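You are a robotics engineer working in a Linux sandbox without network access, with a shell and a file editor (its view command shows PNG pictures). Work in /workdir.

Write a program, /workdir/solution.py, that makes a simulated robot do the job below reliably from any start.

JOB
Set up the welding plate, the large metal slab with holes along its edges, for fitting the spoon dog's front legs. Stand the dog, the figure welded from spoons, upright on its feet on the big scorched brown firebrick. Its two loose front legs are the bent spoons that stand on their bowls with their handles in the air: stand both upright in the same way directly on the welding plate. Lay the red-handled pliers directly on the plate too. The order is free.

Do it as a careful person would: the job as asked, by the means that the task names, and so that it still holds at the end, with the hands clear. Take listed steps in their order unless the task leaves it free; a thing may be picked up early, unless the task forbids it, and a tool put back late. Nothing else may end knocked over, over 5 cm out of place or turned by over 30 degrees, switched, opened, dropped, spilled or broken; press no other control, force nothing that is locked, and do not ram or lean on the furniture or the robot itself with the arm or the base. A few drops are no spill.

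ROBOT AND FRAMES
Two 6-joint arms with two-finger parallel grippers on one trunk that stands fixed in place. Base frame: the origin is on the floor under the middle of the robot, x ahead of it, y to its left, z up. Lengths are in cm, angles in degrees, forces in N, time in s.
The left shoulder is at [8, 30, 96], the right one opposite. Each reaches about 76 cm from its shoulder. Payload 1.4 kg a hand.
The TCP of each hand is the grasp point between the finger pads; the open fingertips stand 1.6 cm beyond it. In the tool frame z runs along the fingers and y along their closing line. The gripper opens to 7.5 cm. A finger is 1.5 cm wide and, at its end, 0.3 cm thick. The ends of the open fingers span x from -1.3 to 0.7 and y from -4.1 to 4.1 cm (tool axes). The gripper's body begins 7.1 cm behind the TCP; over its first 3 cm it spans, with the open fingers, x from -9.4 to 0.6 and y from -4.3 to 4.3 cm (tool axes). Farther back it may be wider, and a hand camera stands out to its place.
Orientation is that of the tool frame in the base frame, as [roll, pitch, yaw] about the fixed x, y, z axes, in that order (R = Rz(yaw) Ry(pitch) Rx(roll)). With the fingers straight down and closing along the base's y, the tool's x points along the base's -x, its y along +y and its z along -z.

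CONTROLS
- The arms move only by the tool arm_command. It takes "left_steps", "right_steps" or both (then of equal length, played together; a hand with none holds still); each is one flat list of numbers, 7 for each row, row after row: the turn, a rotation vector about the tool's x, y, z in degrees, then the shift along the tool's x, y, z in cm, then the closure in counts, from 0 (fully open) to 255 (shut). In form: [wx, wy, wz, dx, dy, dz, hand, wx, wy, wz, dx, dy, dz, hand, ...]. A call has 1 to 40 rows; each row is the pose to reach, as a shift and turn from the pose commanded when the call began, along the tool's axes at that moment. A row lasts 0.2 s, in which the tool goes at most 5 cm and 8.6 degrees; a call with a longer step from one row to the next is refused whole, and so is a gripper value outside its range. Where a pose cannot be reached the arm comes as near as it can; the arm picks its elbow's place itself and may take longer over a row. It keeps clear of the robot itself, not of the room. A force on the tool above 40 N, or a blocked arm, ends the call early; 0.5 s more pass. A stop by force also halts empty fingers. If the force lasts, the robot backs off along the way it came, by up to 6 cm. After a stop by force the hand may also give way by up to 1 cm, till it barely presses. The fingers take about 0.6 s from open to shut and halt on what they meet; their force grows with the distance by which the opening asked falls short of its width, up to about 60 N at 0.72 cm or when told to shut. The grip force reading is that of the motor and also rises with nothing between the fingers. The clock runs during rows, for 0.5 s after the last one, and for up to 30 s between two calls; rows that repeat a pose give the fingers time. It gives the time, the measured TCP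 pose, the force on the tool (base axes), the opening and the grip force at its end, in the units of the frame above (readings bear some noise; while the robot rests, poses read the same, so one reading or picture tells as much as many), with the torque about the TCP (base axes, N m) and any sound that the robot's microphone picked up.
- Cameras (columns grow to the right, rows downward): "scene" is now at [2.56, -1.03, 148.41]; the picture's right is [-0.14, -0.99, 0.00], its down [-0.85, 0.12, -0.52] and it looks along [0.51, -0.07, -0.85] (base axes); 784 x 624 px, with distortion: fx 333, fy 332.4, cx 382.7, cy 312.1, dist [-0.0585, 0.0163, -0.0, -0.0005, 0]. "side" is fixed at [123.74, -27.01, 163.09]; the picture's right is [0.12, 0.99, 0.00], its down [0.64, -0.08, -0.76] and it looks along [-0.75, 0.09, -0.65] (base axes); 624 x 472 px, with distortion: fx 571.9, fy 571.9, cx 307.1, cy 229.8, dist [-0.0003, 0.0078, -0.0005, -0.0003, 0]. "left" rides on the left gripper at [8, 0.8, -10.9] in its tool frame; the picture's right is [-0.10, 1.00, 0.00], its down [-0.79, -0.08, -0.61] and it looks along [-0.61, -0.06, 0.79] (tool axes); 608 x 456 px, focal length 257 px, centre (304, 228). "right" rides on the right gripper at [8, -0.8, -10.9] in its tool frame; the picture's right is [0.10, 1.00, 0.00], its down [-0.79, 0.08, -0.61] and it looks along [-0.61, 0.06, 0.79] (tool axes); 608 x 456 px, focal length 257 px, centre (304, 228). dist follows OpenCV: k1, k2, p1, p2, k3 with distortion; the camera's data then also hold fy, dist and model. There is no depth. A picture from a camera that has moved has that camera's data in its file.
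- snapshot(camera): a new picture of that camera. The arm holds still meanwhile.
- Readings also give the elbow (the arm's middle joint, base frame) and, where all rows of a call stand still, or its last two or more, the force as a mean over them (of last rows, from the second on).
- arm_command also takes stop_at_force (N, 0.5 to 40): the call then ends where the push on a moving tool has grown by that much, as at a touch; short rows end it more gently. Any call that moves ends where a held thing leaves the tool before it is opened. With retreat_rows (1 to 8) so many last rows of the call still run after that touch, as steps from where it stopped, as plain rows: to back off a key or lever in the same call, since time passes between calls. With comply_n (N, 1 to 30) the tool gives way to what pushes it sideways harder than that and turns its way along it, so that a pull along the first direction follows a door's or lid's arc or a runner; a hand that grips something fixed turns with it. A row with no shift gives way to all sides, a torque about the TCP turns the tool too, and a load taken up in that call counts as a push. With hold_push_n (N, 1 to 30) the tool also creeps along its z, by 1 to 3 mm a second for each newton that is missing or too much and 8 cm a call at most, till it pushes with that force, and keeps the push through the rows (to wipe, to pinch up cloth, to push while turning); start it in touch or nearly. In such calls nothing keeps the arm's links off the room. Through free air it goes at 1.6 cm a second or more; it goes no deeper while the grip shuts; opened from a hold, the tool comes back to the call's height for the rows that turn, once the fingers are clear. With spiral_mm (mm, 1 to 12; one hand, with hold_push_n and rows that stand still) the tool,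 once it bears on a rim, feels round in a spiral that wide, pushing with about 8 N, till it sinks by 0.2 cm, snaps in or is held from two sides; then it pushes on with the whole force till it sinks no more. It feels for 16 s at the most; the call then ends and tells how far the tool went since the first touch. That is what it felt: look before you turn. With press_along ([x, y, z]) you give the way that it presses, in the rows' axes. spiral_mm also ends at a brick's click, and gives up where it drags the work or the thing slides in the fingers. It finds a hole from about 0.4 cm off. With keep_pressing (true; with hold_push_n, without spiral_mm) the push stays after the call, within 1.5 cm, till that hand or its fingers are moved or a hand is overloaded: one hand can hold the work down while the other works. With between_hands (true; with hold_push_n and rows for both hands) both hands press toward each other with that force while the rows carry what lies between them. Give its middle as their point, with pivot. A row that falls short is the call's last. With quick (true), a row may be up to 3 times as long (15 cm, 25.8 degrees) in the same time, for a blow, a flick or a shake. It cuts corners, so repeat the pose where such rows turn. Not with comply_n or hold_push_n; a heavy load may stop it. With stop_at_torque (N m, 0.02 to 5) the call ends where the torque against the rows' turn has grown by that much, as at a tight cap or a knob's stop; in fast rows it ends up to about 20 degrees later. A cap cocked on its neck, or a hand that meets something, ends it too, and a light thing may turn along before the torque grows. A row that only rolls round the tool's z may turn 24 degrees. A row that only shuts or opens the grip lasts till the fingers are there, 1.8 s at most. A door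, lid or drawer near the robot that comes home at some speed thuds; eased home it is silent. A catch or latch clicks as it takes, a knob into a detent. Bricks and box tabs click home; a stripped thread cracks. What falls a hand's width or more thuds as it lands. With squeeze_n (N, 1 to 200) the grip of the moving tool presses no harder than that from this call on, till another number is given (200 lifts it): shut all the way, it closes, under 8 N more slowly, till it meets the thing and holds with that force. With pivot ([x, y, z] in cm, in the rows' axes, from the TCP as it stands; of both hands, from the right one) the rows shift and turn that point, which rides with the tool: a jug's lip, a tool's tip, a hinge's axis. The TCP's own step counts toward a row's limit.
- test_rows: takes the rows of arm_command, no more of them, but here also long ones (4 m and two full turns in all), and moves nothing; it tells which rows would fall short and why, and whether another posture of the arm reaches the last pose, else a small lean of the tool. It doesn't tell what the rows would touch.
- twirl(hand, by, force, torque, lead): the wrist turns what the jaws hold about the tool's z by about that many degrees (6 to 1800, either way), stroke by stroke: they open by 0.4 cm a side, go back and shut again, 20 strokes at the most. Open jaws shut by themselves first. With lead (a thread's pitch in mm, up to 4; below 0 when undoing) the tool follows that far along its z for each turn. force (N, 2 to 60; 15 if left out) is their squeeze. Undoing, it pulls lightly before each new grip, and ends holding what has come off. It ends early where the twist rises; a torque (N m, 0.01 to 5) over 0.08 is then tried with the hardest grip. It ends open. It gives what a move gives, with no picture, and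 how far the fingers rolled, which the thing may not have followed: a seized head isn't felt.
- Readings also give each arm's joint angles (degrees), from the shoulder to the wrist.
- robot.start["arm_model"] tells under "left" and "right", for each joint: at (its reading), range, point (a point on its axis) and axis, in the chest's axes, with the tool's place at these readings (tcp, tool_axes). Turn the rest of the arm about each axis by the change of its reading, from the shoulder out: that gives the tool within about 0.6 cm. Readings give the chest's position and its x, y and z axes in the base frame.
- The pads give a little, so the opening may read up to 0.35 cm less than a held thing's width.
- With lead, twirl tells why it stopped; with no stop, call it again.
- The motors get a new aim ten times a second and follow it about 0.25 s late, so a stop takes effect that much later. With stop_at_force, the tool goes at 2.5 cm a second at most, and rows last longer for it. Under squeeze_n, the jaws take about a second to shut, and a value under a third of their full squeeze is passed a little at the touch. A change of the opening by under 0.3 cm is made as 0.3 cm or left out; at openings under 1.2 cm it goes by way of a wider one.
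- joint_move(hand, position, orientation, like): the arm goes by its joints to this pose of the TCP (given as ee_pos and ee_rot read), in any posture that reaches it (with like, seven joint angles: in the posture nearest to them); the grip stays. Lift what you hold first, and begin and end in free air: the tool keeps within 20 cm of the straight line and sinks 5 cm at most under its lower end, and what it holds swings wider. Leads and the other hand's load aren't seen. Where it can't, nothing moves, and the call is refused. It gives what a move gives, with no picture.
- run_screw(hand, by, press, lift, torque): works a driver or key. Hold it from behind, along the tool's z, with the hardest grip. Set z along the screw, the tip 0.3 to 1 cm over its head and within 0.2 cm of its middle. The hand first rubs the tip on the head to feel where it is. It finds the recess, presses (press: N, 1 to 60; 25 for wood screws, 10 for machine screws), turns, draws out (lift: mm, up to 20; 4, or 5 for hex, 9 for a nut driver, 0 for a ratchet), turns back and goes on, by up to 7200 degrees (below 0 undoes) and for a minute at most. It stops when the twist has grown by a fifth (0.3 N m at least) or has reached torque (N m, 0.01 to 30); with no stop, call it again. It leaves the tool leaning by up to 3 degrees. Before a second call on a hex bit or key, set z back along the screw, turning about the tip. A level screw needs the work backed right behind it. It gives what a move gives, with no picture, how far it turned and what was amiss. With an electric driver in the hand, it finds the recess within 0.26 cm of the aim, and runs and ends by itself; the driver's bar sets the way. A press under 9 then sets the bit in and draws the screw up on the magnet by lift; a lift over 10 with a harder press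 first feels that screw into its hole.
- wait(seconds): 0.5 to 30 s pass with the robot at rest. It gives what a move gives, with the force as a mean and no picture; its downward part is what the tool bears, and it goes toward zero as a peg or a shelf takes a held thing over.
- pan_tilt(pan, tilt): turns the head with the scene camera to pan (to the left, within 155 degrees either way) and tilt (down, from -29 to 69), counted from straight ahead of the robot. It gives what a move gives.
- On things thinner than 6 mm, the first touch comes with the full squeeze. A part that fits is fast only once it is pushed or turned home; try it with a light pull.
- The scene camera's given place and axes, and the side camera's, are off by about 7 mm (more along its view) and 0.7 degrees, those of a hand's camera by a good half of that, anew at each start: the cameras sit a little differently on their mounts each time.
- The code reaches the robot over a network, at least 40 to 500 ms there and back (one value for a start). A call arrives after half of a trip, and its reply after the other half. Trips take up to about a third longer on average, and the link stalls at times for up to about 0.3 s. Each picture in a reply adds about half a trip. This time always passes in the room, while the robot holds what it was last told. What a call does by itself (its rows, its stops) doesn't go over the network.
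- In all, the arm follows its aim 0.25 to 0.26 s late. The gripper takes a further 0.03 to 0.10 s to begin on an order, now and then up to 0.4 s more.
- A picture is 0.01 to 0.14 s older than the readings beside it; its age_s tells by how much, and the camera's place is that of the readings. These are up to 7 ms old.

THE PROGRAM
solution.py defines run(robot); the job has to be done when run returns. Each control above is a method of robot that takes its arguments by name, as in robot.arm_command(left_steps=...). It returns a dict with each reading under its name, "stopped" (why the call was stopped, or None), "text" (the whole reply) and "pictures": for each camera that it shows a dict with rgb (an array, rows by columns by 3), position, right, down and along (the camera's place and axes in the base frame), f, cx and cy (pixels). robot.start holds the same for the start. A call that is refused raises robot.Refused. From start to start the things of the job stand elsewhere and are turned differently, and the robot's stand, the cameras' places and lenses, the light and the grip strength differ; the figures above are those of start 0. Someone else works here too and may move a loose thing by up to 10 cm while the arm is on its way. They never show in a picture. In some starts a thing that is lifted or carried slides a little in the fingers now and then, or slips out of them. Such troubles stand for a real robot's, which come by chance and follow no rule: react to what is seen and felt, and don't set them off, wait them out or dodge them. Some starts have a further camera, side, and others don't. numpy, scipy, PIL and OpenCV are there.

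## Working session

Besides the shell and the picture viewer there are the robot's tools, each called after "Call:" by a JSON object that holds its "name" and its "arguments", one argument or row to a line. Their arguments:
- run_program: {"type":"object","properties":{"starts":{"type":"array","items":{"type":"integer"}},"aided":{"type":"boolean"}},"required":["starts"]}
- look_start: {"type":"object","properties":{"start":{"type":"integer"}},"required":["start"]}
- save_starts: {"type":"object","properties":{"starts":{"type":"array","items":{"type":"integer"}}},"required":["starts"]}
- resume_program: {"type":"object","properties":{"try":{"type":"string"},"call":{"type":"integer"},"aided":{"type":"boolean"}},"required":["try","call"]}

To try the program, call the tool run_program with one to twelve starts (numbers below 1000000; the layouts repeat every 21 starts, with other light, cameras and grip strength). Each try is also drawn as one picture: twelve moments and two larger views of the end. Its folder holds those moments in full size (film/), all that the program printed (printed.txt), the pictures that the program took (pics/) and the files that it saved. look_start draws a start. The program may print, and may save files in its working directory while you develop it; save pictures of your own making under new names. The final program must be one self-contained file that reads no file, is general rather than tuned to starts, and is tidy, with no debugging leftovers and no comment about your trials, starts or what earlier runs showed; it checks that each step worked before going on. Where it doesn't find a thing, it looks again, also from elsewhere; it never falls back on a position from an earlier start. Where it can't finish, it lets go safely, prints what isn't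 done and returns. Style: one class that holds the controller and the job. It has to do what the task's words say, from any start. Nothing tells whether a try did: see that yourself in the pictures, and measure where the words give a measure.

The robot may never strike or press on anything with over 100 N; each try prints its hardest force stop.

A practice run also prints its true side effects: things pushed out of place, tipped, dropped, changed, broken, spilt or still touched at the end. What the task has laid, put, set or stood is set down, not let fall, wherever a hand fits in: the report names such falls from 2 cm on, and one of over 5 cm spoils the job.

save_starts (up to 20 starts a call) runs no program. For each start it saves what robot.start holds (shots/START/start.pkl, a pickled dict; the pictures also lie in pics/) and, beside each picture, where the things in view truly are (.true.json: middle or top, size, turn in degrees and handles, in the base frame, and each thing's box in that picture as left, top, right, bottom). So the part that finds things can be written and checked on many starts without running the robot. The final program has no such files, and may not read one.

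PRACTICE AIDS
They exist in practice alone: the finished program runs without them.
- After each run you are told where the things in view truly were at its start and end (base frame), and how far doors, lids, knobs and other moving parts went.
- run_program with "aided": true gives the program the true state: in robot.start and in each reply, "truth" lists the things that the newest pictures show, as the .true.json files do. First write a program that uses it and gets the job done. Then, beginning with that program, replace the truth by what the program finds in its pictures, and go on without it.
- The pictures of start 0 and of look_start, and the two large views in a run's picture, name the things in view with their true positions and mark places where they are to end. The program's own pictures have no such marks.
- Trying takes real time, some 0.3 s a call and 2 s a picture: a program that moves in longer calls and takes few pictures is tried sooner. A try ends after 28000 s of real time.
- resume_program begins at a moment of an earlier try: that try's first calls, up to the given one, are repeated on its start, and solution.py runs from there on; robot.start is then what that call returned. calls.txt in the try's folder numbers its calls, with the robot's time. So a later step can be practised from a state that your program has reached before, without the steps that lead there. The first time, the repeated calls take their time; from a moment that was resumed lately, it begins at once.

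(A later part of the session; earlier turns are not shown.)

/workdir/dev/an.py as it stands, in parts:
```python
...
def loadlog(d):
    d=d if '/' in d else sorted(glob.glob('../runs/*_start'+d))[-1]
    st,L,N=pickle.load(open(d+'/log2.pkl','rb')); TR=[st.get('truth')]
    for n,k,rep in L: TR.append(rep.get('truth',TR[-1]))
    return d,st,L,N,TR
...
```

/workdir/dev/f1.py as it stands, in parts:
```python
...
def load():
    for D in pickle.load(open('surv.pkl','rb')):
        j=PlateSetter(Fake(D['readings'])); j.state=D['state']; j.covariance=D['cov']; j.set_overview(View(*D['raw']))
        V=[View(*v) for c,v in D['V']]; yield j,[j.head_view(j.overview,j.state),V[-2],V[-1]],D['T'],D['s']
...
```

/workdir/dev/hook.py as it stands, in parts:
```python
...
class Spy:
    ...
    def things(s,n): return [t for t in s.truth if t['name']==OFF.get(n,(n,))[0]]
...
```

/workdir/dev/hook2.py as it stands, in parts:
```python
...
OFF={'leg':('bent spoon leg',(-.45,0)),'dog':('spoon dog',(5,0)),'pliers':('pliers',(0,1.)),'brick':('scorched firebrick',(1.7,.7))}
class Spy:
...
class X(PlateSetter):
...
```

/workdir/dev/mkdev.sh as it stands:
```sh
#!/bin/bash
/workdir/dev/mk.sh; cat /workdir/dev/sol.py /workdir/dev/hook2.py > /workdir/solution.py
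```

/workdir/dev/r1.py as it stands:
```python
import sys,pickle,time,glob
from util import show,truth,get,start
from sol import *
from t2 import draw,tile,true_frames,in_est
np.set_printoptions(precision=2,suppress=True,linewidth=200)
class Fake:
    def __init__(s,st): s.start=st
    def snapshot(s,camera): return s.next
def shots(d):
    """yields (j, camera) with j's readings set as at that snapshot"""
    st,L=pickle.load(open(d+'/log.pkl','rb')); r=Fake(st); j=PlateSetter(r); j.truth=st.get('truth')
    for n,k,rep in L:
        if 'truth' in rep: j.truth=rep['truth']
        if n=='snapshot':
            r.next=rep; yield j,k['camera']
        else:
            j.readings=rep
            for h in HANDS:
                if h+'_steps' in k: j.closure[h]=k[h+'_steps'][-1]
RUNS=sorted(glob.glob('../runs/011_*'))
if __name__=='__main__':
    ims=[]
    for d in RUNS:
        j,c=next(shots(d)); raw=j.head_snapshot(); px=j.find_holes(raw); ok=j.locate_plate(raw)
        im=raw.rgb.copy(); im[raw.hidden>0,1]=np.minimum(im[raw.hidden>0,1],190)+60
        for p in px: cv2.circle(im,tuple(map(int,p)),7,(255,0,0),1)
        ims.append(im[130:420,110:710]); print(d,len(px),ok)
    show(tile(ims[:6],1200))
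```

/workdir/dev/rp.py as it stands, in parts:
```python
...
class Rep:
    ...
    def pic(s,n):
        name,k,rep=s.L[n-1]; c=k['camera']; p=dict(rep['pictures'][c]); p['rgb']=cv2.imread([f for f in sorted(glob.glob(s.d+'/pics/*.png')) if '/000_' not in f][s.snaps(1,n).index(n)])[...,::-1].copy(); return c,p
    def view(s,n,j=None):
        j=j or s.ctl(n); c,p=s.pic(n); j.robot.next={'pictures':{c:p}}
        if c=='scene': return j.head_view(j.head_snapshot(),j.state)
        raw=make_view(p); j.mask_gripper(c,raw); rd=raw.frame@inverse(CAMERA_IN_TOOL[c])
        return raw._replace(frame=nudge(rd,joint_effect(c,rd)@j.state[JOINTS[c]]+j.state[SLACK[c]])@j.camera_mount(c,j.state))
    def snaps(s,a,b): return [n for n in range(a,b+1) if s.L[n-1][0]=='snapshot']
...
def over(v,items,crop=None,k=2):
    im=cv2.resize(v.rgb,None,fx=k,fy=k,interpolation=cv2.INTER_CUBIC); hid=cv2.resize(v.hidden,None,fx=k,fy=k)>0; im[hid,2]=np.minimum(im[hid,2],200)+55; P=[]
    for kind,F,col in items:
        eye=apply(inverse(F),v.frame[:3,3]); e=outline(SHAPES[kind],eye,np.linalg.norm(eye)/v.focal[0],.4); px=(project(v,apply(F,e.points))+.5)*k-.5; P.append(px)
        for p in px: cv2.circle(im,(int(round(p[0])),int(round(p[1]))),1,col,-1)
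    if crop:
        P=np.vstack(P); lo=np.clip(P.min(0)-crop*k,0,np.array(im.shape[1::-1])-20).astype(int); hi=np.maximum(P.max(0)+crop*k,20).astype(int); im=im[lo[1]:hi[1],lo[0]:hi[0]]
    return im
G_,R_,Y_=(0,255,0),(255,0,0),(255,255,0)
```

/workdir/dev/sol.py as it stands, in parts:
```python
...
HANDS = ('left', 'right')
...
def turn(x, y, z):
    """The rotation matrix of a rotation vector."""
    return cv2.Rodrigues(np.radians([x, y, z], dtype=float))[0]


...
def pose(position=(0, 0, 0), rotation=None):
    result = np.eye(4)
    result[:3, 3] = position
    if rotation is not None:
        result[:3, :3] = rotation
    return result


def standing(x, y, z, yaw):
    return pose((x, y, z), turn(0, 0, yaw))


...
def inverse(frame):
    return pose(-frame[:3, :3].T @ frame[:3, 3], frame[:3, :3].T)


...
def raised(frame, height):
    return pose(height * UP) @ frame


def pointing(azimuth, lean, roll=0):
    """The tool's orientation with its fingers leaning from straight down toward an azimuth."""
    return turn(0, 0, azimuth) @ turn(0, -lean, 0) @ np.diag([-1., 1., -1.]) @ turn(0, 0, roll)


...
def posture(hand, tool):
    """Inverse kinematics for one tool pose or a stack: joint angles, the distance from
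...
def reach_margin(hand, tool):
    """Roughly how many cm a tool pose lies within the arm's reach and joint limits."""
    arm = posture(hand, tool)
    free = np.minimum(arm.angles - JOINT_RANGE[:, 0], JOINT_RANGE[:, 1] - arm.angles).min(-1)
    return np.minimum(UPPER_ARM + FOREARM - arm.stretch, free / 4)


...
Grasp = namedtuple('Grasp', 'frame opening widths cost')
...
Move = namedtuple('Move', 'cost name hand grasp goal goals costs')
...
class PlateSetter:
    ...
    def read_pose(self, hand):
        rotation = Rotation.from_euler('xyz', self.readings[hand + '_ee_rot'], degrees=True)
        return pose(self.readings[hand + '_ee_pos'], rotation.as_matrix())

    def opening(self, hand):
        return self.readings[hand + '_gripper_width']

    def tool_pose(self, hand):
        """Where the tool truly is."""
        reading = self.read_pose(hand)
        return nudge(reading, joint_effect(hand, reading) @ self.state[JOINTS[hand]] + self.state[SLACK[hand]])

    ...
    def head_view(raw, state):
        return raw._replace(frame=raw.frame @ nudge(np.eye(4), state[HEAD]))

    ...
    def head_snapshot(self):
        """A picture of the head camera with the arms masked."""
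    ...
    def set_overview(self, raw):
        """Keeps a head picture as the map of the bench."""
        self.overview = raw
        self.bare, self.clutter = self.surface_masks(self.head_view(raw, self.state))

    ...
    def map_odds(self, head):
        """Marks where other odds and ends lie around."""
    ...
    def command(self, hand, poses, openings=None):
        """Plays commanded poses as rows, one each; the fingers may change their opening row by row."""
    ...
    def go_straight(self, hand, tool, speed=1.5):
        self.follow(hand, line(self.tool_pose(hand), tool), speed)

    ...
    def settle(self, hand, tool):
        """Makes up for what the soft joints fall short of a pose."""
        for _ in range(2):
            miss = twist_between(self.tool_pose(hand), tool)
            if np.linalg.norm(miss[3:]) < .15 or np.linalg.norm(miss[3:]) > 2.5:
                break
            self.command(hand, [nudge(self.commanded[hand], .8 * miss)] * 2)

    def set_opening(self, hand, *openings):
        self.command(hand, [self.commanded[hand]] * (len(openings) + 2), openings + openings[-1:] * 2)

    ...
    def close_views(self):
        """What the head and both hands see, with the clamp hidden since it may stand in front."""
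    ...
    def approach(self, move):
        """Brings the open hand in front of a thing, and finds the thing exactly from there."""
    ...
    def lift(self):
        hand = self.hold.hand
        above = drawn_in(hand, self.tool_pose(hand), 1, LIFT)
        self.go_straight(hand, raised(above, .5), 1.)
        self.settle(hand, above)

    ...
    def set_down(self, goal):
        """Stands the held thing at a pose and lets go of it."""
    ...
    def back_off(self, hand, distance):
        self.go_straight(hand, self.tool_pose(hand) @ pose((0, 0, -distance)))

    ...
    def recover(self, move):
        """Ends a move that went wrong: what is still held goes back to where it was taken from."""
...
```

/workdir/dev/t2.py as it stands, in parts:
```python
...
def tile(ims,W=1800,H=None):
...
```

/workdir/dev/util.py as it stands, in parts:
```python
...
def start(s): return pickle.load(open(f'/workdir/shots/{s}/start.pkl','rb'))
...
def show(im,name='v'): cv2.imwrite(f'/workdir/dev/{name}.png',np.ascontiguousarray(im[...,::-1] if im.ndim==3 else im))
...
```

```bash
cd /workdir/dev; export OMP_NUM_THREADS=1 OPENBLAS_NUM_THREADS=1; python3 an.py 0 1 3 4 5 6 | sed -E 's/ (near|load|land|rel) / \1:/g' | cut -c1-330
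```

```text
../runs/013_start0 119 cpu 100
17 dogR 1.2 az-55 l48 w0.0 (54,-30)>(59,-9): near:0.33 -0.0,-0.2,0.0 y-1 t0/0; w0.18 -0.1,-0.3,0.0 y-2 t0/0; load:0.32 -0.1,0.0,0.1 y-2 t1/1; g0.7(59,-9); load:0.29 0.0,-0.2,0.2 y-1 t2/2; dn4 -0.0; land:0.2,-0.2,0.1 y-2 t1/1; rel:0.2,-0.2,0.2 y-3 t0/0;
53 firL 3.0 az-6 l55 w0.0 (47,23)>(45,-19): near:0.42 0.1,0.2,0.1 y2 t0/0; w0.14 0.1,0.2,0.1 y-1 t0/0; load:0.41 0.2,0.2,-0.1 y1 t3/1; g2.5(45,-17); load:0.36 0.1,-0.0,-0.0 y1 t1/3; dn7 -0.4; land:-0.0,-0.0,-0.3 y1 t0/3; rel:0.2,0.1,0.2 y-1 t0/0;
88 firR 0.3 az60 l35 w0.7 (44,-17)>(52,-26): near:0.39 0.1,0.1,-0.0 y0 t0/0; w1.26 0.0,0.1,-0.0 y0 t0/0; load:0.32 0.2,0.3,0.2 y-0 t2/0; g0.1(50,-27); load:0.38 0.3,0.3,0.1 y0 t2/2; dn6 0.2; land:0.2,0.4,0.1 y0 t1/3; rel:0.4,-0.0,-0.1 y0 t0/0;
../runs/013_start1 419 cpu 259
17 dogR 1.2 az-54 l48 w0.0 (54,-34)>(58,-12): near:0.29 -0.0,-0.1,0.1 y-1 t0/0; w0.18 -0.0,-0.1,0.1 y-2 t0/0; load:0.29 -0.2,0.0,0.3 y-2 t1/0; g0.7(58,-12); load:0.26 -0.1,-0.1,0.3 y-0 t2/1; dn4 0.2; land:0.4,-0.3,0.3 y-3 t1/2; rel:0.3,-0.1,0.3 y-4 t0/0; [dog 0.21 0.3,-0.3,0.1 y-0 t0/0]
52 firR 1.2 az24 l54 w0.7 (50,17)>(47,-35): near:0.36 -0.1,0.2,0.1 y1 t0/0; w1.26 -0.1,0.1,0.1 y1 t0/0; load:0.29 0.1,0.2,0.1 y0 t3/0; g0.5(47,-39); load:0.43 0.3,0.1,0.0 y-2 t1/3; dn7 -0.0; land:0.2,0.2,0.1 y-2 t1/3; rel:-0.4,0.1,0.2 y2 t0/0; [dog 0.22 0.2,-0.2,0.1 y-1 t0/0]
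87 secR 1.1 az21 l45 w0.0 (51,6)>(61,-32): near:0.30 0.2,0.3,0.0 y2 t0/0; w0.13 0.1,0.1,0.0 y-0 t0/1; load:0.25 0.3,0.4,-0.4 y-1 t2/1; g0.4(61,-32); load:0.39 0.2,0.2,-0.1 y1 t2/2; dn6 -0.2; land:0.3,0.2,-0.2 y0 t1/1; rel:0.1,0.2,0.0 y2 t0/0; [dog 0.21 0.3,-0.2,0.1 y-1 t0/0]
120 pliL 4.8 az-65 l42 w3.8 (58,15)>(53,7): near:0.48 0.1,0.2,-0.1 y0 t0/1; dn7 0.2; w5.03 -0.1,0.2,-0.1 y-3 t0/1; load:0.37 -0.0,0.2,-0.0 y-0 t1/2; g3.4(53,7); load:0.34 0.1,0.2,0.0 y2 t1/2; dn6 -0.1; land:0.0,0.2,-0.2 y1 t1/1; rel:-0.2,0.3,-0.1 y2 t0/1; [dog 0.20 0.2,-0.3,0.1 y-1 t0/0]
163 pliL 4.8 az-77 l42 w3.8 (53,7)>(53,7): near:0.51 0.1,0.3,-0.0 y1 t0/1; dn7 0.2; w5.05 -0.2,0.3,-0.0 y-5 t0/1; load:0.34 0.1,0.2,-0.0 y1 t0/2; g3.4(53,7); load:0.35 0.1,0.3,-0.0 y1 t0/1; dn7 -0.1; land:0.0,0.1,-0.1 y2 t1/1; rel:-0.5,0.3,0.0 y0 t0/1; [dog 0.21 0.4,-0.3,0.1 y-1 t0/0]
206 pliL 4.8 az-77 l42 w3.8 (53,6)>(53,7): near:0.50 0.0,0.4,0.0 y0 t0/1; dn7 0.1; w5.07 -0.3,0.3,0.0 y-7 t0/1; load:0.35 -0.0,0.3,0.1 y0 t0/1; g3.4(53,7); load:0.31 0.1,0.5,0.1 y1 t1/1; dn5 -0.1; land:0.0,0.4,-0.0 y1 t1/1; rel:-0.1,0.5,0.0 y1 t0/1; [dog 0.21 0.3,-0.2,0.1 y-1 t0/0]
247 pliL 4.8 az-77 l42 w3.8 (53,6)>(53,7): near:0.49 -0.1,0.3,0.0 y1 t0/1; dn7 0.2; w5.08 -0.2,0.4,0.0 y-3 t0/2; load:0.35 0.1,0.3,-0.1 y1 t1/2; g3.4(53,7); load:0.34 0.1,0.4,-0.0 y2 t0/2; dn7 -0.1; land:-0.1,0.1,-0.1 y1 t1/1; rel:-0.5,0.2,0.0 y0 t0/1; [dog 0.21 0.3,-0.2,0.1 y-1 t0/0]
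289 pliL 4.8 az-77 l42 w3.8 (53,7)>(53,7): near:0.51 0.0,0.3,0.0 y0 t0/1; dn7 0.1; w5.05 -0.2,0.4,0.0 y-3 t0/1; load:0.33 0.1,0.5,-0.0 y1 t1/1; g3.4(53,7); load:0.34 0.1,0.3,0.0 y1 t1/2; dn7 -0.1; land:0.1,0.3,-0.1 y1 t1/1; rel:-0.3,0.5,0.0 y1 t0/1; [dog 0.22 0.3,-0.2,0.1 y-1 t0/0]
333 pliL 4.8 az-77 l42 w3.8 (53,6)>(53,7): near:0.49 0.0,0.3,0.0 y1 t0/1; dn7 0.1; w5.03 -0.4,0.3,0.0 y-4 t0/2; load:0.35 0.1,0.4,-0.0 y1 t1/2; g3.4(53,7); load:0.34 0.1,0.4,0.0 y1 t1/2; dn7 -0.1; land:0.0,0.3,-0.1 y2 t1/1; rel:-0.3,0.5,0.0 y1 t0/1; [dog 0.22 0.3,-0.2,0.1 y-1 t0/0]
376 pliL 4.8 az-77 l42 w3.8 (53,6)>(53,7): near:0.49 -0.1,0.5,0.0 y1 t0/1; dn7 0.1; w4.96 -0.3,0.4,-0.1 y-5 t0/3; load:0.35 0.0,0.3,-0.0 y1 t0/3; g3.4(53,7); load:0.33 0.1,0.4,-0.0 y1 t0/2; dn7 -0.1; land:0.0,0.4,-0.1 y1 t0/2; rel:-0.4,0.4,0.0 y1 t0/1; [dog 0.21 0.4,-0.2,0.1 y-2 t0/0]
../runs/013_start3 182 cpu 153
17 dogR 1.4 az-58 l62 w0.0 (53,-29)>(56,-8): near:0.26 0.1,-0.1,0.1 y-2 t0/0; w0.17 0.0,-0.1,0.1 y-2 t0/0; load:0.28 0.0,-0.2,0.1 y-1 t0/1; g0.7(56,-8); !!37 the dog has slipped out of the fingers [dog 0.21 0.1,-0.2,0.1 y-0 t0/0]
43 firR 1.3 az81 l54 w0.7 (49,10)>(49,-29): near:0.32 0.2,0.3,0.0 y0 t0/0; w1.26 0.1,0.1,0.0 y-1 t0/1; load:0.27 0.2,0.2,-0.1 y-1 t1/1; g0.5(52,-26); load:0.36 0.5,0.6,0.1 y0 t2/3; dn6 -0.2; land:0.6,0.7,-0.2 y1 t1/1; rel:0.8,0.2,0.0 y1 t0/0;
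76 secL 3.1 az2 l55 w0.0 (46,22)>(43,-17): near:0.41 0.2,0.0,-0.0 y-3 t0/0; w0.15 -0.0,0.1,-0.0 y0 t0/0; load:0.40 0.1,0.0,-0.1 y0 t3/1; g2.6(45,-17); load:0.40 0.1,0.2,-0.1 y-1 t1/3; dn6 -0.3; land:0.0,0.2,-0.1 y-1 t1/1; rel:-0.1,0.2,0.0 y-1 t0/0;
110 secR 0.4 az41 l35 w0.7 (45,-17)>(47,-41): near:0.37 0.2,0.1,-0.0 y-2 t0/0; w1.24 0.2,0.1,-0.0 y-2 t0/0; load:0.33 0.1,0.0,-0.1 y-2 t1/1; g0.2(46,-41); load:0.36 0.2,0.0,0.1 y-1 t1/0; dn6 0.0; land:0.2,0.0,0.0 y-1 t0/1; rel:0.5,-0.2,-0.0 y-1 t0/0; [dog 0.22 0.1,0.0,0.1 y-1 t0/0]
142 pliL 2.7 az-66 l41 w3.8 (58,19)>(43,-20): near:0.48 0.0,0.3,-0.0 y1 t0/1; dn6 0.1; w4.96 -0.2,0.3,-0.0 y-3 t0/2; load:0.36 -0.0,0.1,-0.1 y0 t1/2; g1.4(43,-20); load:0.33 0.0,0.2,0.1 y-0 t0/2; dn4 0.2; land:0.0,0.1,0.1 y-0 t1/1; rel:-0.3,0.4,0.0 y-0 t0/1; [dog 0.21 0.0,-0.1,0.1 y-1 t0/0]
../runs/013_start4 220 cpu 155
17 dogR 1.5 az-58 l62 w0.0 (58,-30)>(64,-9): near:0.25 0.2,-0.2,-0.0 y-1 t0/0; w0.13 -0.1,-0.0,-0.0 y-0 t0/0; load:0.27 -0.1,-0.1,0.1 y-1 t0/1; g0.8(64,-9); load:0.30 0.2,-0.2,-0.0 y-1 t2/2; dn5 -0.2; land:0.5,-0.5,-0.1 y-3 t2/1; rel:-0.2,-0.7,0.2 y-2 t0/0; [dog 0.21 0.2,-0.3,0.1 y-1 t0/0] [sec 0.22 0.4,0.2,0.0 y3 t0/0]
54 firL 3.0 az-18 l55 w0.0 (52,23)>(49,-17): near:0.44 0.3,0.0,-0.1 y-3 t0/0; w0.10 0.2,0.2,-0.1 y-1 t0/1; load:0.40 0.2,0.0,0.1 y-1 t1/1; g2.6(49,-17); load:0.38 0.1,0.2,0.1 y-2 t1/1; dn6 -0.0; land:0.1,0.2,0.0 y-2 t0/1; rel:0.1,0.0,0.0 y-2 t0/0; [dog 0.21 0.1,-0.4,0.1 y-1 t0/0]
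88 firR 0.4 az61 l35 w0.7 (48,-16)>(53,-24): near:0.39 0.1,0.1,-0.0 y1 t0/0; w1.25 0.1,-0.0,-0.0 y1 t0/1; load:0.38 0.2,0.2,0.1 y0 t2/1; g0.1(53,-24); load:0.39 0.1,0.1,0.2 y1 t1/2; dn6 0.1; land:0.2,0.4,0.2 y1 t1/2; rel:0.5,0.4,-0.0 y1 t0/0; [dog 0.21 0.1,-0.3,0.1 y-1 t0/0]
121 secR 2.8 az49 l54 w0.7 (54,11)>(53,-41): near:0.27 0.4,0.2,0.1 y0 t0/0; w1.25 0.6,0.2,-0.0 y0 t0/2; load:0.27 0.6,0.5,0.0 y-1 t5/2; g1.0(52,-41); load:0.38 0.4,0.3,0.1 y0 t3/4; dn7 -0.1; land:0.4,0.5,-0.2 y0 t0/2; rel:0.3,0.6,0.0 y1 t0/0;
158 pliL 5.9 az-57 l42 w3.8 (63,19)>(46,-18): near:0.48 0.1,0.3,-0.1 y1 t0/1; dn6 0.2; w4.83 -0.3,0.2,-0.2 y-6 t0/3; !!173 the left arm stopped: stopped in row 6 (left hand): the held thing left the tool; the commanded pose is now the measured one [dog 0.22 0.1,-0.3,0.0 y-1 t0/0]
179 pliL 5.2 az-55 l42 w3.8 (63,19)>(46,-18): near:0.45 -0.0,0.1,-0.1 y-0 t0/1; dn7 0.1; w4.83 -0.3,0.0,-0.1 y-5 t0/1; load:0.34 0.0,-0.1,-0.1 y1 t1/3; g4.6(46,-17); load:0.34 0.0,0.3,-0.0 y0 t1/2; dn5 0.1; land:0.0,0.2,0.0 y-1 t1/2; rel:-0.1,0.3,-0.0 y-2 t0/1; [dog 0.22 0.3,-0.3,0.0 y-1 t0/0]
../runs/013_start5 118 cpu 102
17 dogR 1.3 az-55 l48 w0.0 (54,-29)>(59,-9): near:0.32 0.0,-0.3,-0.0 y-1 t0/0; w0.16 -0.1,-0.3,-0.0 y-1 t0/0; load:0.31 -0.1,-0.1,0.1 y-1 t1/1; g0.7(59,-9); load:0.29 0.1,-0.3,0.2 y-1 t2/2; dn4 0.2; land:0.6,-0.4,0.1 y-3 t1/2; rel:0.3,-0.1,0.1 y-2 t0/0;
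52 firL 3.0 az3 l55 w0.0 (48,22)>(45,-17): near:0.38 0.2,-0.0,0.1 y-2 t0/0; w0.14 -0.0,0.2,0.1 y-1 t0/0; load:0.42 0.1,0.0,0.1 y1 t2/0; g2.5(45,-17); load:0.40 0.0,0.2,0.1 y-1 t1/2; dn7 -0.0; land:-0.0,0.1,0.1 y-1 t1/0; rel:-0.3,0.3,0.1 y-0 t0/0; [dog 0.22 0.2,-0.3,0.1 y-1 t0/0]
88 firR 0.4 az60 l35 w0.7 (45,-17)>(53,-24): near:0.41 0.0,0.0,-0.0 y1 t0/0; w1.24 0.1,-0.1,-0.0 y1 t0/1; load:0.35 0.2,0.2,0.1 y1 t2/1; g0.1(52,-26); load:0.38 0.1,0.1,0.0 y1 t1/1; dn6 0.0; land:0.2,0.3,0.1 y1 t1/2; rel:0.7,-0.1,0.0 y-1 t0/0;
../runs/013_start6 196 cpu 190
17 dogR 3.0 az-56 l48 w0.0 (53,-25)>(56,-3): near:0.33 -0.1,-0.2,0.0 y-2 t0/0; w0.15 -0.2,-0.2,0.0 y-2 t0/0; load:0.29 -0.1,-0.0,0.1 y-1 t1/1; g1.1(58,-5); load:0.31 0.1,-0.1,0.2 y1 t1/1; dn5 0.0; land:0.2,-0.1,0.1 y-2 t1/2; rel:-0.3,-0.1,0.2 y1 t0/0; [dog 0.21 0.2,-0.3,0.1 y-1 t0/0]
53 firL 2.7 az-18 l45 w0.0 (45,27)>(45,-13): near:0.44 0.2,0.4,0.0 y-0 t0/0; w0.11 0.1,0.4,0.0 y-0 t0/1; load:0.46 0.1,0.4,0.0 y1 t3/1; g2.4(45,-13); load:0.37 0.3,0.3,0.1 y2 t3/2; dn6 0.1; land:0.2,0.1,0.1 y2 t1/2; rel:-0.3,0.6,0.1 y3 t0/0;
89 firR 0.4 az59 l35 w0.7 (45,-13)>(47,-29): near:0.38 0.3,0.3,0.0 y-0 t0/0; w1.25 0.2,0.3,0.0 y-0 t0/0; load:0.17 -0.1,-0.2,2.0 y-3 t4/13; g0.1(47,-29); load:0.17 0.1,0.1,2.0 y-2 t1/9; dn7 1.5; land:0.9,0.8,1.4 y2 t2/6; rel:1.7,1.7,-0.2 y2 t0/0;
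125 secR 2.4 az23 l54 w0.7 (48,15)>(59,-36): near:0.25 0.8,0.3,-0.1 y1 t0/0; w1.18 0.9,0.4,-0.1 y1 t0/1; load:0.26 0.6,0.3,0.2 y0 t3/2; g0.9(59,-33); load:0.43 0.6,0.1,0.0 y2 t2/2; dn5 0.1; land:0.6,0.1,-0.0 y3 t0/2; rel:0.7,-0.1,0.1 y4 t0/0;
156 pliL 3.3 az-59 l42 w3.8 (59,23)>(43,-17): near:0.47 0.1,0.5,-0.0 y1 t0/1; dn7 0.2; w4.85 -0.5,0.3,-0.1 y-6 t0/4; load:0.32 0.1,0.1,-0.2 y-0 t1/4; g0.7(43,-17); !!178 the left arm stopped: stopped in row 9 (left hand): the held thing left the tool; the commanded pose is now the measured one [dog 0.22 0.4,-0.3,-0.0 y-1 t0/0] [
```

```bash
cd /workdir/dev; export OMP_NUM_THREADS=1 OPENBLAS_NUM_THREADS=1; cat > tr.py <<'E'
from an import *
def trace(d,a,b,hand,kind):
    d,st,L,N,TR=loadlog(d)
    for n in range(a,b+1):
        name,k,rep=L[n-1]
        if name=='snapshot': continue
        ts=get(TR[n],OFF[kind][0]); p=np.array(rep[hand+'_ee_pos']); t=min(ts,key=lambda t:np.linalg.norm(p-t['centre'])) if ts else None
        print(n,'t%.1f'%rep['time_s'],'rows',len(k.get(hand+'_steps',[]))//7,p,'w',rep[hand+'_gripper_width'],'g',rep[hand+'_gripper_force'],'Fz',rep[hand+'_contact_force'][2],t and (t['centre'],t['yaw'],t['tilt'],t['foot_top_z'][0]),(rep['stopped'] or '')[:40],[l for l in rep['text'].split('\n') if 'reach' in l or 'sound' in l or 'heard' in l])
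if __name__=='__main__': trace(sys.argv[1],int(sys.argv[2]),int(sys.argv[3]),sys.argv[4],sys.argv[5])
E
python3 tr.py 3 24 40 right dog; echo; python3 tr.py 6 95 112 right leg; echo; python3 tr.py 6 169 180 left pliers; echo;  python3 tr.py 4 170 174 left pliers; python3 tr.py 0 118 119 right leg; python3 tr.py 5 117 118 right leg; python3 an.py -f 6 | tail -1 | cut -c300-
```

```text
24 t71.3 rows 2 [ 48.6  -33.2  103.49] w 3.99 g 0.0 Fz 1.5 ([58.6, -27.2, 96.2], -152.0, 0, 87.0)  []
25 t73.8 rows 8 [ 48.49 -33.21 103.38] w 0.17 g 58.0 Fz 0.1 ([58.7, -27.2, 96.2], -152.0, 0, 86.9)  []
26 t75.8 rows 6 [ 47.03 -33.31 105.11] w 0.11 g 57.9 Fz -5.1 ([56.8, -27.7, 97.1], -154.0, 4, 87.0)  []
27 t76.9 rows 2 [ 47.4  -33.23 106.5 ] w 0.11 g 57.6 Fz 0.7 ([57.6, -27.5, 99.1], -154.0, 1, 89.8)  []
28 t78.0 rows 2 [ 47.43 -33.14 106.31] w 0.11 g 57.7 Fz -0.1 ([57.7, -27.4, 99.0], -154.0, 1, 89.7)  []
32 t85.7 rows 15 [ 52.02 -14.09 108.6 ] w 0.0 g 56.1 Fz -0.2 ([58.5, -4.8, 100.6], -130.0, 4, 90.6)  []
33 t86.9 rows 2 [ 52.49 -13.47 108.8 ] w 0.0 g 56.0 Fz -3.5 ([59.1, -3.9, 101.1], -130.0, 3, 91.5)  []
34 t88.0 rows 2 [ 52.59 -13.3  109.26] w 0.0 g 56.0 Fz -2.4 ([59.3, -3.7, 101.8], -130.0, 4, 92.2)  []
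38 t93.0 rows 11 [ 53.21 -13.02 110.52] w 3.99 g 0.1 Fz -0.9 ([60.4, -4.2, 99.1], -134.0, 0, 89.9)  []
39 t94.7 rows 5 [ 50.31 -11.02 111.96] w 3.99 g 0.0 Fz -6.0 ([60.4, -4.2, 99.1], -134.0, 0, 89.9)  []
40 t99.1 rows 17 [ 36.55 -45.38 109.37] w 3.99 g 0.1 Fz 3.6 ([60.4, -4.2, 99.1], -134.0, 0, 89.9)  []

95 t198.1 rows 7 [47.45 -9.79 98.07] w 3.69 g 0.0 Fz 1.2 ([46.0, -12.5, 93.1], 58.0, 0, 87.0)  []
96 t199.2 rows 2 [47.35 -9.76 97.47] w 3.69 g 0.0 Fz 1.0 ([46.0, -12.5, 93.1], 58.0, 0, 87.0)  []
97 t201.4 rows 7 [47.34 -9.74 97.45] w 1.25 g 53.9 Fz 1.3 ([46.1, -12.5, 93.1], 58.0, 0, 87.0)  []
98 t204.0 rows 7 [ 46.35 -10.25  99.92] w 1.27 g 58.2 Fz -2.1 ([45.5, -12.1, 93.9], 57.0, 12, 87.2)  []
99 t205.1 rows 2 [ 46.45 -10.29 100.74] w 1.27 g 58.0 Fz 0.3 ([45.7, -12.0, 94.7], 57.0, 13, 87.9)  []
100 t206.1 rows 2 [ 46.32 -10.28 100.57] w 1.27 g 58.0 Fz -1.9 ([45.6, -12.0, 94.6], 58.0, 13, 87.8)  []
104 t211.8 rows 11 [ 48.42 -25.84 100.11] w 1.27 g 57.4 Fz 3.2 ([47.6, -27.5, 94.6], 63.0, 9, 88.0)  []
105 t212.8 rows 2 [ 48.28 -25.88  99.5 ] w 1.27 g 58.2 Fz 1.6 ([47.4, -27.5, 94.0], 63.0, 9, 87.4)  []
106 t213.9 rows 2 [ 48.27 -25.87  99.43] w 1.27 g 57.7 Fz -2.7 ([47.4, -27.5, 93.9], 63.0, 9, 87.3)  []
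110 t217.4 rows 5 [ 49.09 -25.58  98.83] w 1.27 g 58.1 Fz 5.1 ([48.1, -27.3, 93.5], 62.0, 7, 87.0)  []
111 t218.5 rows 2 [ 49.54 -25.78  98.16] w 1.27 g 57.9 Fz 6.1 ([48.3, -27.9, 93.1], 60.0, 1, 87.0)  []
112 t219.5 rows 2 [ 49.56 -25.82  98.11] w 1.27 g 58.1 Fz 8.7 ([48.3, -27.9, 93.1], 60.0, 1, 87.0)  []

169 t334.5 rows 1 [59.58 24.26 86.92] w 7.5 g 0.1 Fz 7.1 ([58.2, 23.9, 85.8], -90.0, 1, 84.8)  []
170 t335.6 rows 2 [59.27 24.32 87.13] w 7.5 g 0.1 Fz -0.6 ([58.2, 23.9, 85.8], -90.0, 1, 84.8)  []
171 t338.8 rows 8 [59.48 24.25 87.34] w 4.85 g 56.4 Fz -0.8 ([58.8, 24.1, 85.9], -83.0, 4, 84.9)  []
172 t340.9 rows 7 [57.81 24.28 88.8 ] w 4.85 g 56.5 Fz -4.6 ([57.1, 24.1, 87.3], -83.0, 6, 86.2)  []
173 t341.9 rows 2 [58.16 24.36 89.87] w 4.85 g 56.6 Fz -3.5 ([57.4, 24.2, 88.4], -83.0, 5, 87.3)  []
174 t343.0 rows 2 [58.36 24.41 90.03] w 4.85 g 55.8 Fz -3.1 ([57.6, 24.2, 88.5], -83.0, 4, 87.5)  []
178 t349.4 rows 28 [55.54 17.2  95.25] w 0.0 g 44.2 Fz -0.7 ([54.6, 19.8, 85.8], -63.0, 1, 84.8) stopped in row 9 (left hand): the held t []
179 t354.5 rows 21 [55.55 17.19 95.35] w 7.5 g 0.1 Fz -1.1 ([54.6, 19.8, 85.8], -63.0, 1, 84.8)  []
180 t356.1 rows 5 [54.4  19.45 97.5 ] w 7.5 g 0.0 Fz 0.0 ([54.6, 19.8, 85.8], -63.0, 1, 84.8)  []

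170 t323.0 rows 1 [64.45 19.13 87.52] w 7.49 g 0.2 Fz 6.1 ([63.2, 18.9, 85.8], -90.0, 1, 84.8)  []
171 t324.1 rows 2 [64.16 19.04 87.64] w 7.49 g 0.0 Fz -0.8 ([63.2, 18.9, 85.8], -90.0, 1, 84.8)  []
172 t327.7 rows 8 [64.38 18.8  87.88] w 4.83 g 53.9 Fz 0.5 ([63.6, 19.0, 85.9], -83.0, 3, 84.9)  []
173 t330.1 rows 6 [63.33 18.91 90.43] w 0.0 g 42.1 Fz 0.1 ([62.8, 19.3, 85.8], -80.0, 1, 84.9) stopped in row 6 (left hand): the held t []
174 t335.2 rows 21 [63.28 18.91 90.36] w 7.49 g 0.0 Fz -0.5 ([62.8, 19.3, 85.8], -80.0, 1, 84.9)  []
118 t245.5 rows 7 [ 45.72 -33.2  101.33] w 3.82 g 0.0 Fz -2.5 ([49.3, -27.2, 93.1], -120.0, 0, 87.0)  []
119 t247.3 rows 11 [ 42.08 -32.71 106.62] w 3.82 g 0.2 Fz -1.9 ([49.3, -27.2, 93.1], -120.0, 0, 87.0)  ['right hand out of reach, approached as far as the arm can: row 4 (row 4: joint 4 at its end (1 is at the shoulder); short by 2.7 cm and 1.0 degrees)']
117 t225.1 rows 7 [ 47.64 -32.11 101.36] w 3.84 g 0.0 Fz -2.2 ([50.6, -26.2, 93.1], -119.0, 0, 87.0)  []
118 t226.7 rows 11 [ 42.67 -31.78 106.96] w 3.84 g 0.1 Fz -4.9 ([50.6, -26.2, 93.1], -119.0, 0, 87.0)  ['right hand out of reach, approached as far as the arm can: row 4 (row 4: joint 4 at its end (1 is at the shoulder); short by 2.1 cm and 0.0 degrees)']
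 0.33 0.2,-0.0,-0.1 y-0 t0/0] [dog 0.22 0.4,-0.3,-0.0 y-1 t0/0] [pli 0.27 0.5,0.2,0.0 y-11 t0/1] [cla 0.54 ] [fir 0.45 0.3,0.2,-0.0 y-0 t0/0] [sec 0.38 0.5,0.1,0.0 y2 t0/0] [pli 0.28 0.5,0.3,0.0 y-9 t0/1] [pli 0.29 0.5,0.3,0.0 y-9 t0/1]
```

```bash
cd /workdir/dev; export OMP_NUM_THREADS=1 OPENBLAS_NUM_THREADS=1; cat > g2.py <<'E'
from g1 import *
def G(side,lean,skew,roll):
    R=turn(0,0,side+skew)@turn(roll,0,0)@pointing(0,lean); tips=np.array([(x,y,z) for y in(-2.5,2.5) for x,z in((.65,1.6),(-.31,1.42))])@R.T
    return pose((-.8,0,-tips[:,2].min()),R)
for nm,(x,y) in dict(nom=(59.2,18.9),px=(64.2,18.9),my=(59.2,13.9),pxpy=(64.2,23.9)).items():
    F=standing(x,y,85,-90); print(nm)
    for side,lean in ((0,42),(0,50),(0,0),(180,0),(180,-15),(180,-25),(180,-33),(180,-38)):
        row=[]
        for sk,ro in ((0,0),(6,0),(12,0),(18,0),(24,0),(0,4),(12,4),(18,4)):
            T=F@G(side,lean,sk,ro if side==0 else -ro); a=posture('left',T); row.append('%4.1f/%4d'%(51.62-a.stretch,a.angles[5]))
        print('  ',side,'%3d'%lean,' '.join(row),'j4 %d j5 %d'%tuple(a.angles[3:5]))
E
python3 g2.py
```

```text
nom
   0  42 -1.0/  86  0.4/  78  1.9/  70  3.3/  62  4.6/  54  0.5/  86  3.4/  70  4.7/  62 j4 45 j5 -37
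   0  50 -0.9/  89  1.0/  79  2.9/  70  4.7/  61  6.4/  53  0.5/  89  4.3/  70  6.0/  62 j4 37 j5 -45
   0   0 -3.5/  74 -4.0/  68 -4.4/  62 -4.8/  57 -5.1/  51 -2.0/  74 -3.0/  62 -3.4/  56 j4 88 j5 2
   180   0 -1.9/ -96 -1.5/-102 -1.1/-108 -0.7/-114 -0.3/-120 -0.4/ -96  0.4/-108  0.8/-115 j4 79 j5 1
   180 -15 -1.1/ -91 -0.0/ -98  1.0/-104  2.0/-111  3.0/-117  0.4/ -91  2.5/-104  3.4/-111 j4 60 j5 -12
   180 -25 -0.8/ -89  0.7/ -95  2.2/-102  3.6/-109  5.0/-116  0.6/ -89  3.5/-102  4.9/-109 j4 51 j5 -22
   180 -33 -0.7/ -86  1.1/ -94  2.9/-101  4.7/-108  6.4/-116  0.6/ -86  4.2/-101  5.9/-108 j4 45 j5 -30
   180 -38 -0.7/ -85  1.3/ -92  3.3/-100  5.3/-108  7.3/-116  0.5/ -85  4.5/-100  6.5/-108 j4 41 j5 -35
px
   0  42 -5.9/  86 -4.4/  78 -3.0/  70 -1.6/  62 -0.2/  55 -4.4/  86 -1.5/  70 -0.2/  62 j4 69 j5 -37
   0  50 -5.8/  89 -3.9/  79 -2.0/  70 -0.1/  61  1.5/  53 -4.3/  89 -0.6/  70  1.2/  62 j4 52 j5 -45
   0   0 -8.2/  75 -8.6/  69 -9.1/  64 -9.4/  58 -9.8/  52 -6.7/  75 -7.6/  63 -8.1/  57 j4 87 j5 2
   180   0 -6.7/ -95 -6.3/-101 -5.9/-107 -5.4/-114 -5.1/-120 -5.2/ -95 -4.4/-108 -4.0/-114 j4 87 j5 1
   180 -15 -6.0/ -91 -4.9/ -98 -3.8/-104 -2.8/-110 -1.8/-117 -4.5/ -91 -2.4/-104 -1.4/-111 j4 81 j5 -12
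   180 -25 -5.7/ -89 -4.2/ -95 -2.7/-102 -1.3/-109  0.1/-116 -4.3/ -89 -1.4/-102  0.0/-109 j4 74 j5 -22
   180 -33 -5.6/ -87 -3.8/ -94 -2.0/-101 -0.2/-108  1.5/-116 -4.3/ -87 -0.7/-101  1.0/-108 j4 60 j5 -30
   180 -38 -5.6/ -85 -3.6/ -93 -1.6/-101  0.4/-108  2.4/-116 -4.4/ -85 -0.4/-101  1.6/-108 j4 55 j5 -35
my
   0  42 -0.9/  79  0.6/  71  2.0/  63  3.3/  55  4.5/  48  0.6/  79  3.4/  63  4.6/  56 j4 41 j5 -34
   0  50 -0.4/  81  1.5/  71  3.4/  62  5.1/  54  6.6/  46  1.1/  80  4.7/  63  6.3/  54 j4 31 j5 -42
   0   0 -5.0/  69 -5.4/  63 -5.8/  58 -6.2/  52 -6.5/  46 -3.5/  69 -4.5/  57 -4.9/  51 j4 88 j5 2
   180   0 -2.7/-101 -2.3/-107 -1.8/-113 -1.4/-120 -1.1/-126 -1.1/-101 -0.4/-114 -0.1/-120 j4 89 j5 2
   180 -15 -1.3/ -97 -0.3/-103  0.8/-110  1.8/-116  2.7/-123  0.2/ -97  2.2/-110  3.1/-117 j4 60 j5 -11
   180 -25 -0.6/ -95  0.8/-101  2.3/-108  3.7/-115  5.0/-122  0.7/ -95  3.6/-108  5.0/-115 j4 49 j5 -21
   180 -33 -0.2/ -93  1.6/-100  3.3/-107  5.1/-115  6.7/-122  1.0/ -93  4.6/-108  6.3/-115 j4 41 j5 -28
   180 -38 -0.1/ -92  2.0/ -99  4.0/-107  5.9/-115  7.7/-123  1.1/ -92  5.1/-107  7.0/-115 j4 36 j5 -33
pxpy
   0  42 -6.5/  93 -5.0/  85 -3.5/  77 -2.1/  69 -0.7/  61 -5.0/  93 -2.0/  77 -0.6/  69 j4 73 j5 -38
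   0  50 -6.7/  96 -4.8/  87 -2.9/  78 -1.0/  69  0.8/  60 -5.3/  97 -1.4/  78  0.4/  69 j4 62 j5 -47
   0   0 -7.2/  80 -7.7/  74 -8.1/  68 -8.5/  62 -8.9/  57 -5.7/  80 -6.6/  68 -7.1/  62 j4 87 j5 1
   180   0 -6.5/ -90 -6.0/ -96 -5.6/-102 -5.1/-109 -4.7/-115 -4.9/ -90 -4.0/-103 -3.6/-109 j4 87 j5 1
   180 -15 -6.2/ -86 -5.1/ -92 -4.1/ -99 -3.0/-105 -2.0/-112 -4.7/ -86 -2.6/ -99 -1.6/-105 j4 82 j5 -13
   180 -25 -6.2/ -83 -4.8/ -90 -3.3/ -97 -1.8/-103 -0.4/-110 -4.9/ -83 -1.9/ -97 -0.5/-103 j4 78 j5 -23
   180 -33 -6.4/ -81 -4.6/ -88 -2.8/ -95 -1.0/-102  0.8/-110 -5.1/ -81 -1.5/ -95  0.3/-102 j4 69 j5 -31
   180 -38 -6.6/ -79 -4.6/ -87 -2.6/ -94 -0.5/-102  1.4/-110 -5.4/ -79 -1.3/ -94  0.7/-102 j4 64 j5 -36
```

```bash
cd /workdir/dev; export OMP_NUM_THREADS=1 OPENBLAS_NUM_THREADS=1; python3 - <<'E'
from rp import *
r=Rep('6'); F=[x for x in r.N if x[2][0]=='found' and x[2][1]=='pliers']; ims=[]
for nt in (F[-4],F[-1]):
  for n in r.snaps(nt[0]-2,nt[0]) if nt is F[-4] else r.snaps(181,196)[:5]:
    v=r.view(n); im=over(v,[('pliers',nt[2][3],G_)],12,4)
    if v.cache is not None and r.pic(n)[0]!='right': ims.append(im)
show(tile(ims,1300,300))
E
```

```text
(no output)
```

View /workdir/dev/v.png

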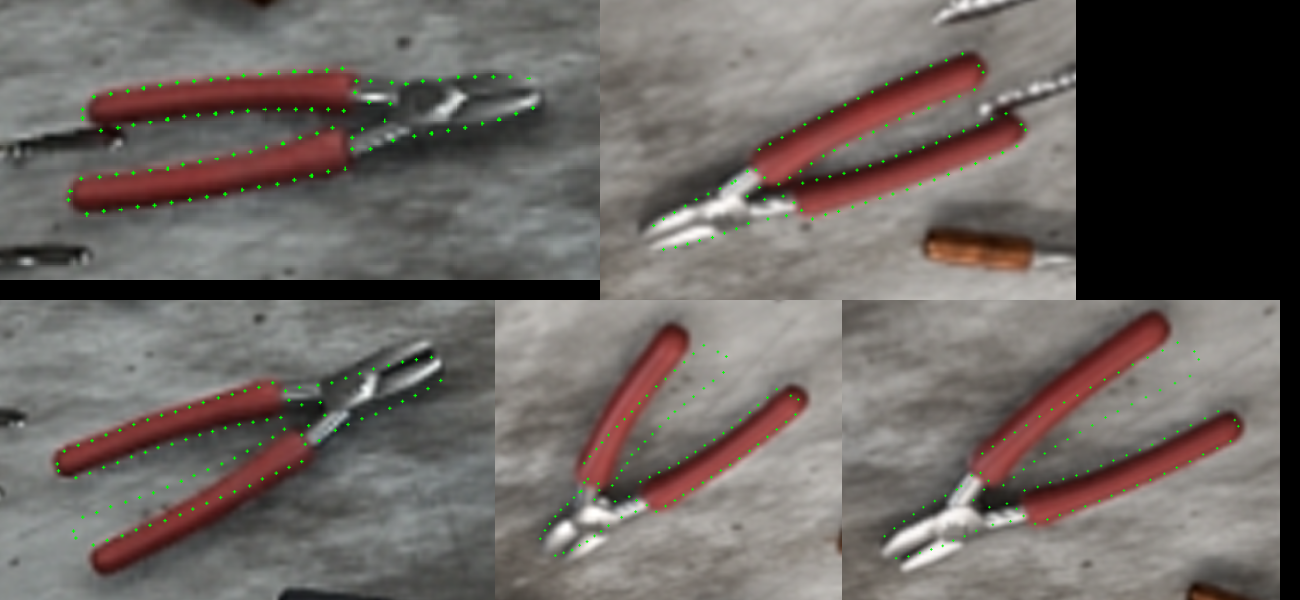

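```bash
cd /workdir
cat > dev/hook3.py <<'E'


def restore(robot,run,call):
    st,L,N=pickle.load(open('/workdir/runs/%s/log2.pkl'%run,'rb')); r=Spy(robot); s=X(r)
    nt=[x for x in N if x[0]<=call][-1]; s.state=nt[3].copy(); s.things=dict(nt[4]); s.covariance=[x for x in N if x[2][0]=='head' and x[0]<=call][-1][2][1].copy()
    s.readings=st; s.commanded={h:s.read_pose(h) for h in HANDS}
    for n,k,rep in L[:call]:
        if n!='snapshot': s.readings=rep
        for h in HANDS:
            if h+'_steps' in k:
                w=k[h+'_steps'][-7:]; s.closure[h]=w[6]; s.commanded[h]=s.read_pose(h) if rep['stopped'] or 'out of reach' in rep['text'] else s.commanded[h]@pose(w[3:6],turn(*w[:3]))
    s.set_overview(s.head_snapshot()); return r,s
def save(r,s): pickle.dump(({k:v for k,v in r.start.items() if k!='pictures'},r.log,s.notes),open('log2.pkl','wb'))
def tell(s,h,tag,name):
    ts=[t for t in s.robot.truth if t['name']==OFF[name][0]]; p=s.tool_pose(h)[:3,3]; t=min(ts,key=lambda t:np.linalg.norm(p-t['centre']))
    print(tag,'z%.1f w%.2f'%(p[2],s.opening(h)),t['centre'],t['yaw'],t['tilt'],t['foot_top_z'][0],end='; ')
E
cat > dev/e3.py <<'E'
def G(side,lean,skew,roll,x,y,half):
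    R=turn(0,0,side+skew)@turn(roll,0,0)@pointing(0,lean); tips=np.array([(a,b,c) for b in(-half,half) for a,c in((.65,1.6),(-.31,1.42))])@R.T
    low=tips[np.argsort(tips[:,2])[:2]].mean(0)
    return pose((x-low[0],y-low[1],-tips[:,2].min()),R)
def run(robot):
    r,s=restore(robot,'013_start4',157); h='left'; s.map_odds(s.head_view(s.overview,s.state))
    for g,op in ((G(180,-33,3,-16,-1.6,-1.7,.6),2.8),(G(0,40,4,17,-2,-1.7,.6),2.8),(G(180,-33,0,-24,-1.6,-1.6,.6),3.)):
        F=s.things['pliers']; print('\nreach %.1f'%reach_margin(h,F@g),posture(h,F@g).angles.round(),end=' '); m=Move(0,'pliers',h,Grasp(g,op,(.7,2.2),0),F,0,0)
        try:
            s.approach(m); T=s.things['pliers']@g; s.go_straight(h,raised(T,1.),1.5); s.settle(h,raised(T,1.))
            for i in range(6): s.command(h,[raised(s.commanded[h],-.4)])
            tell(s,h,'down','pliers'); s.hold=m; s.set_opening(h,2.1,1.4,.7,0); tell(s,h,'shut','pliers'); s.load=inverse(s.tool_pose(h))@s.things['pliers']
            s.lift(); tell(s,h,'up','pliers'); s.close_views(); T1=s.tool_pose(h); s.go_straight(h,pose((-8,-6,3))@T1,2); s.go_straight(h,T1,2); tell(s,h,'back','pliers')
            s.set_down(s.things['pliers']); tell(s,h,'set','pliers'); s.back_off(h,7)
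            print([t['yaw'] for t in r.truth if t['name']=='teaspoon'],end='')
        except Trouble as e: print(e); s.recover(m)
    save(r,s)
E
cat dev/sol.py dev/hook2.py dev/hook3.py dev/e3.py > solution.py
```

```text
(no output)
```

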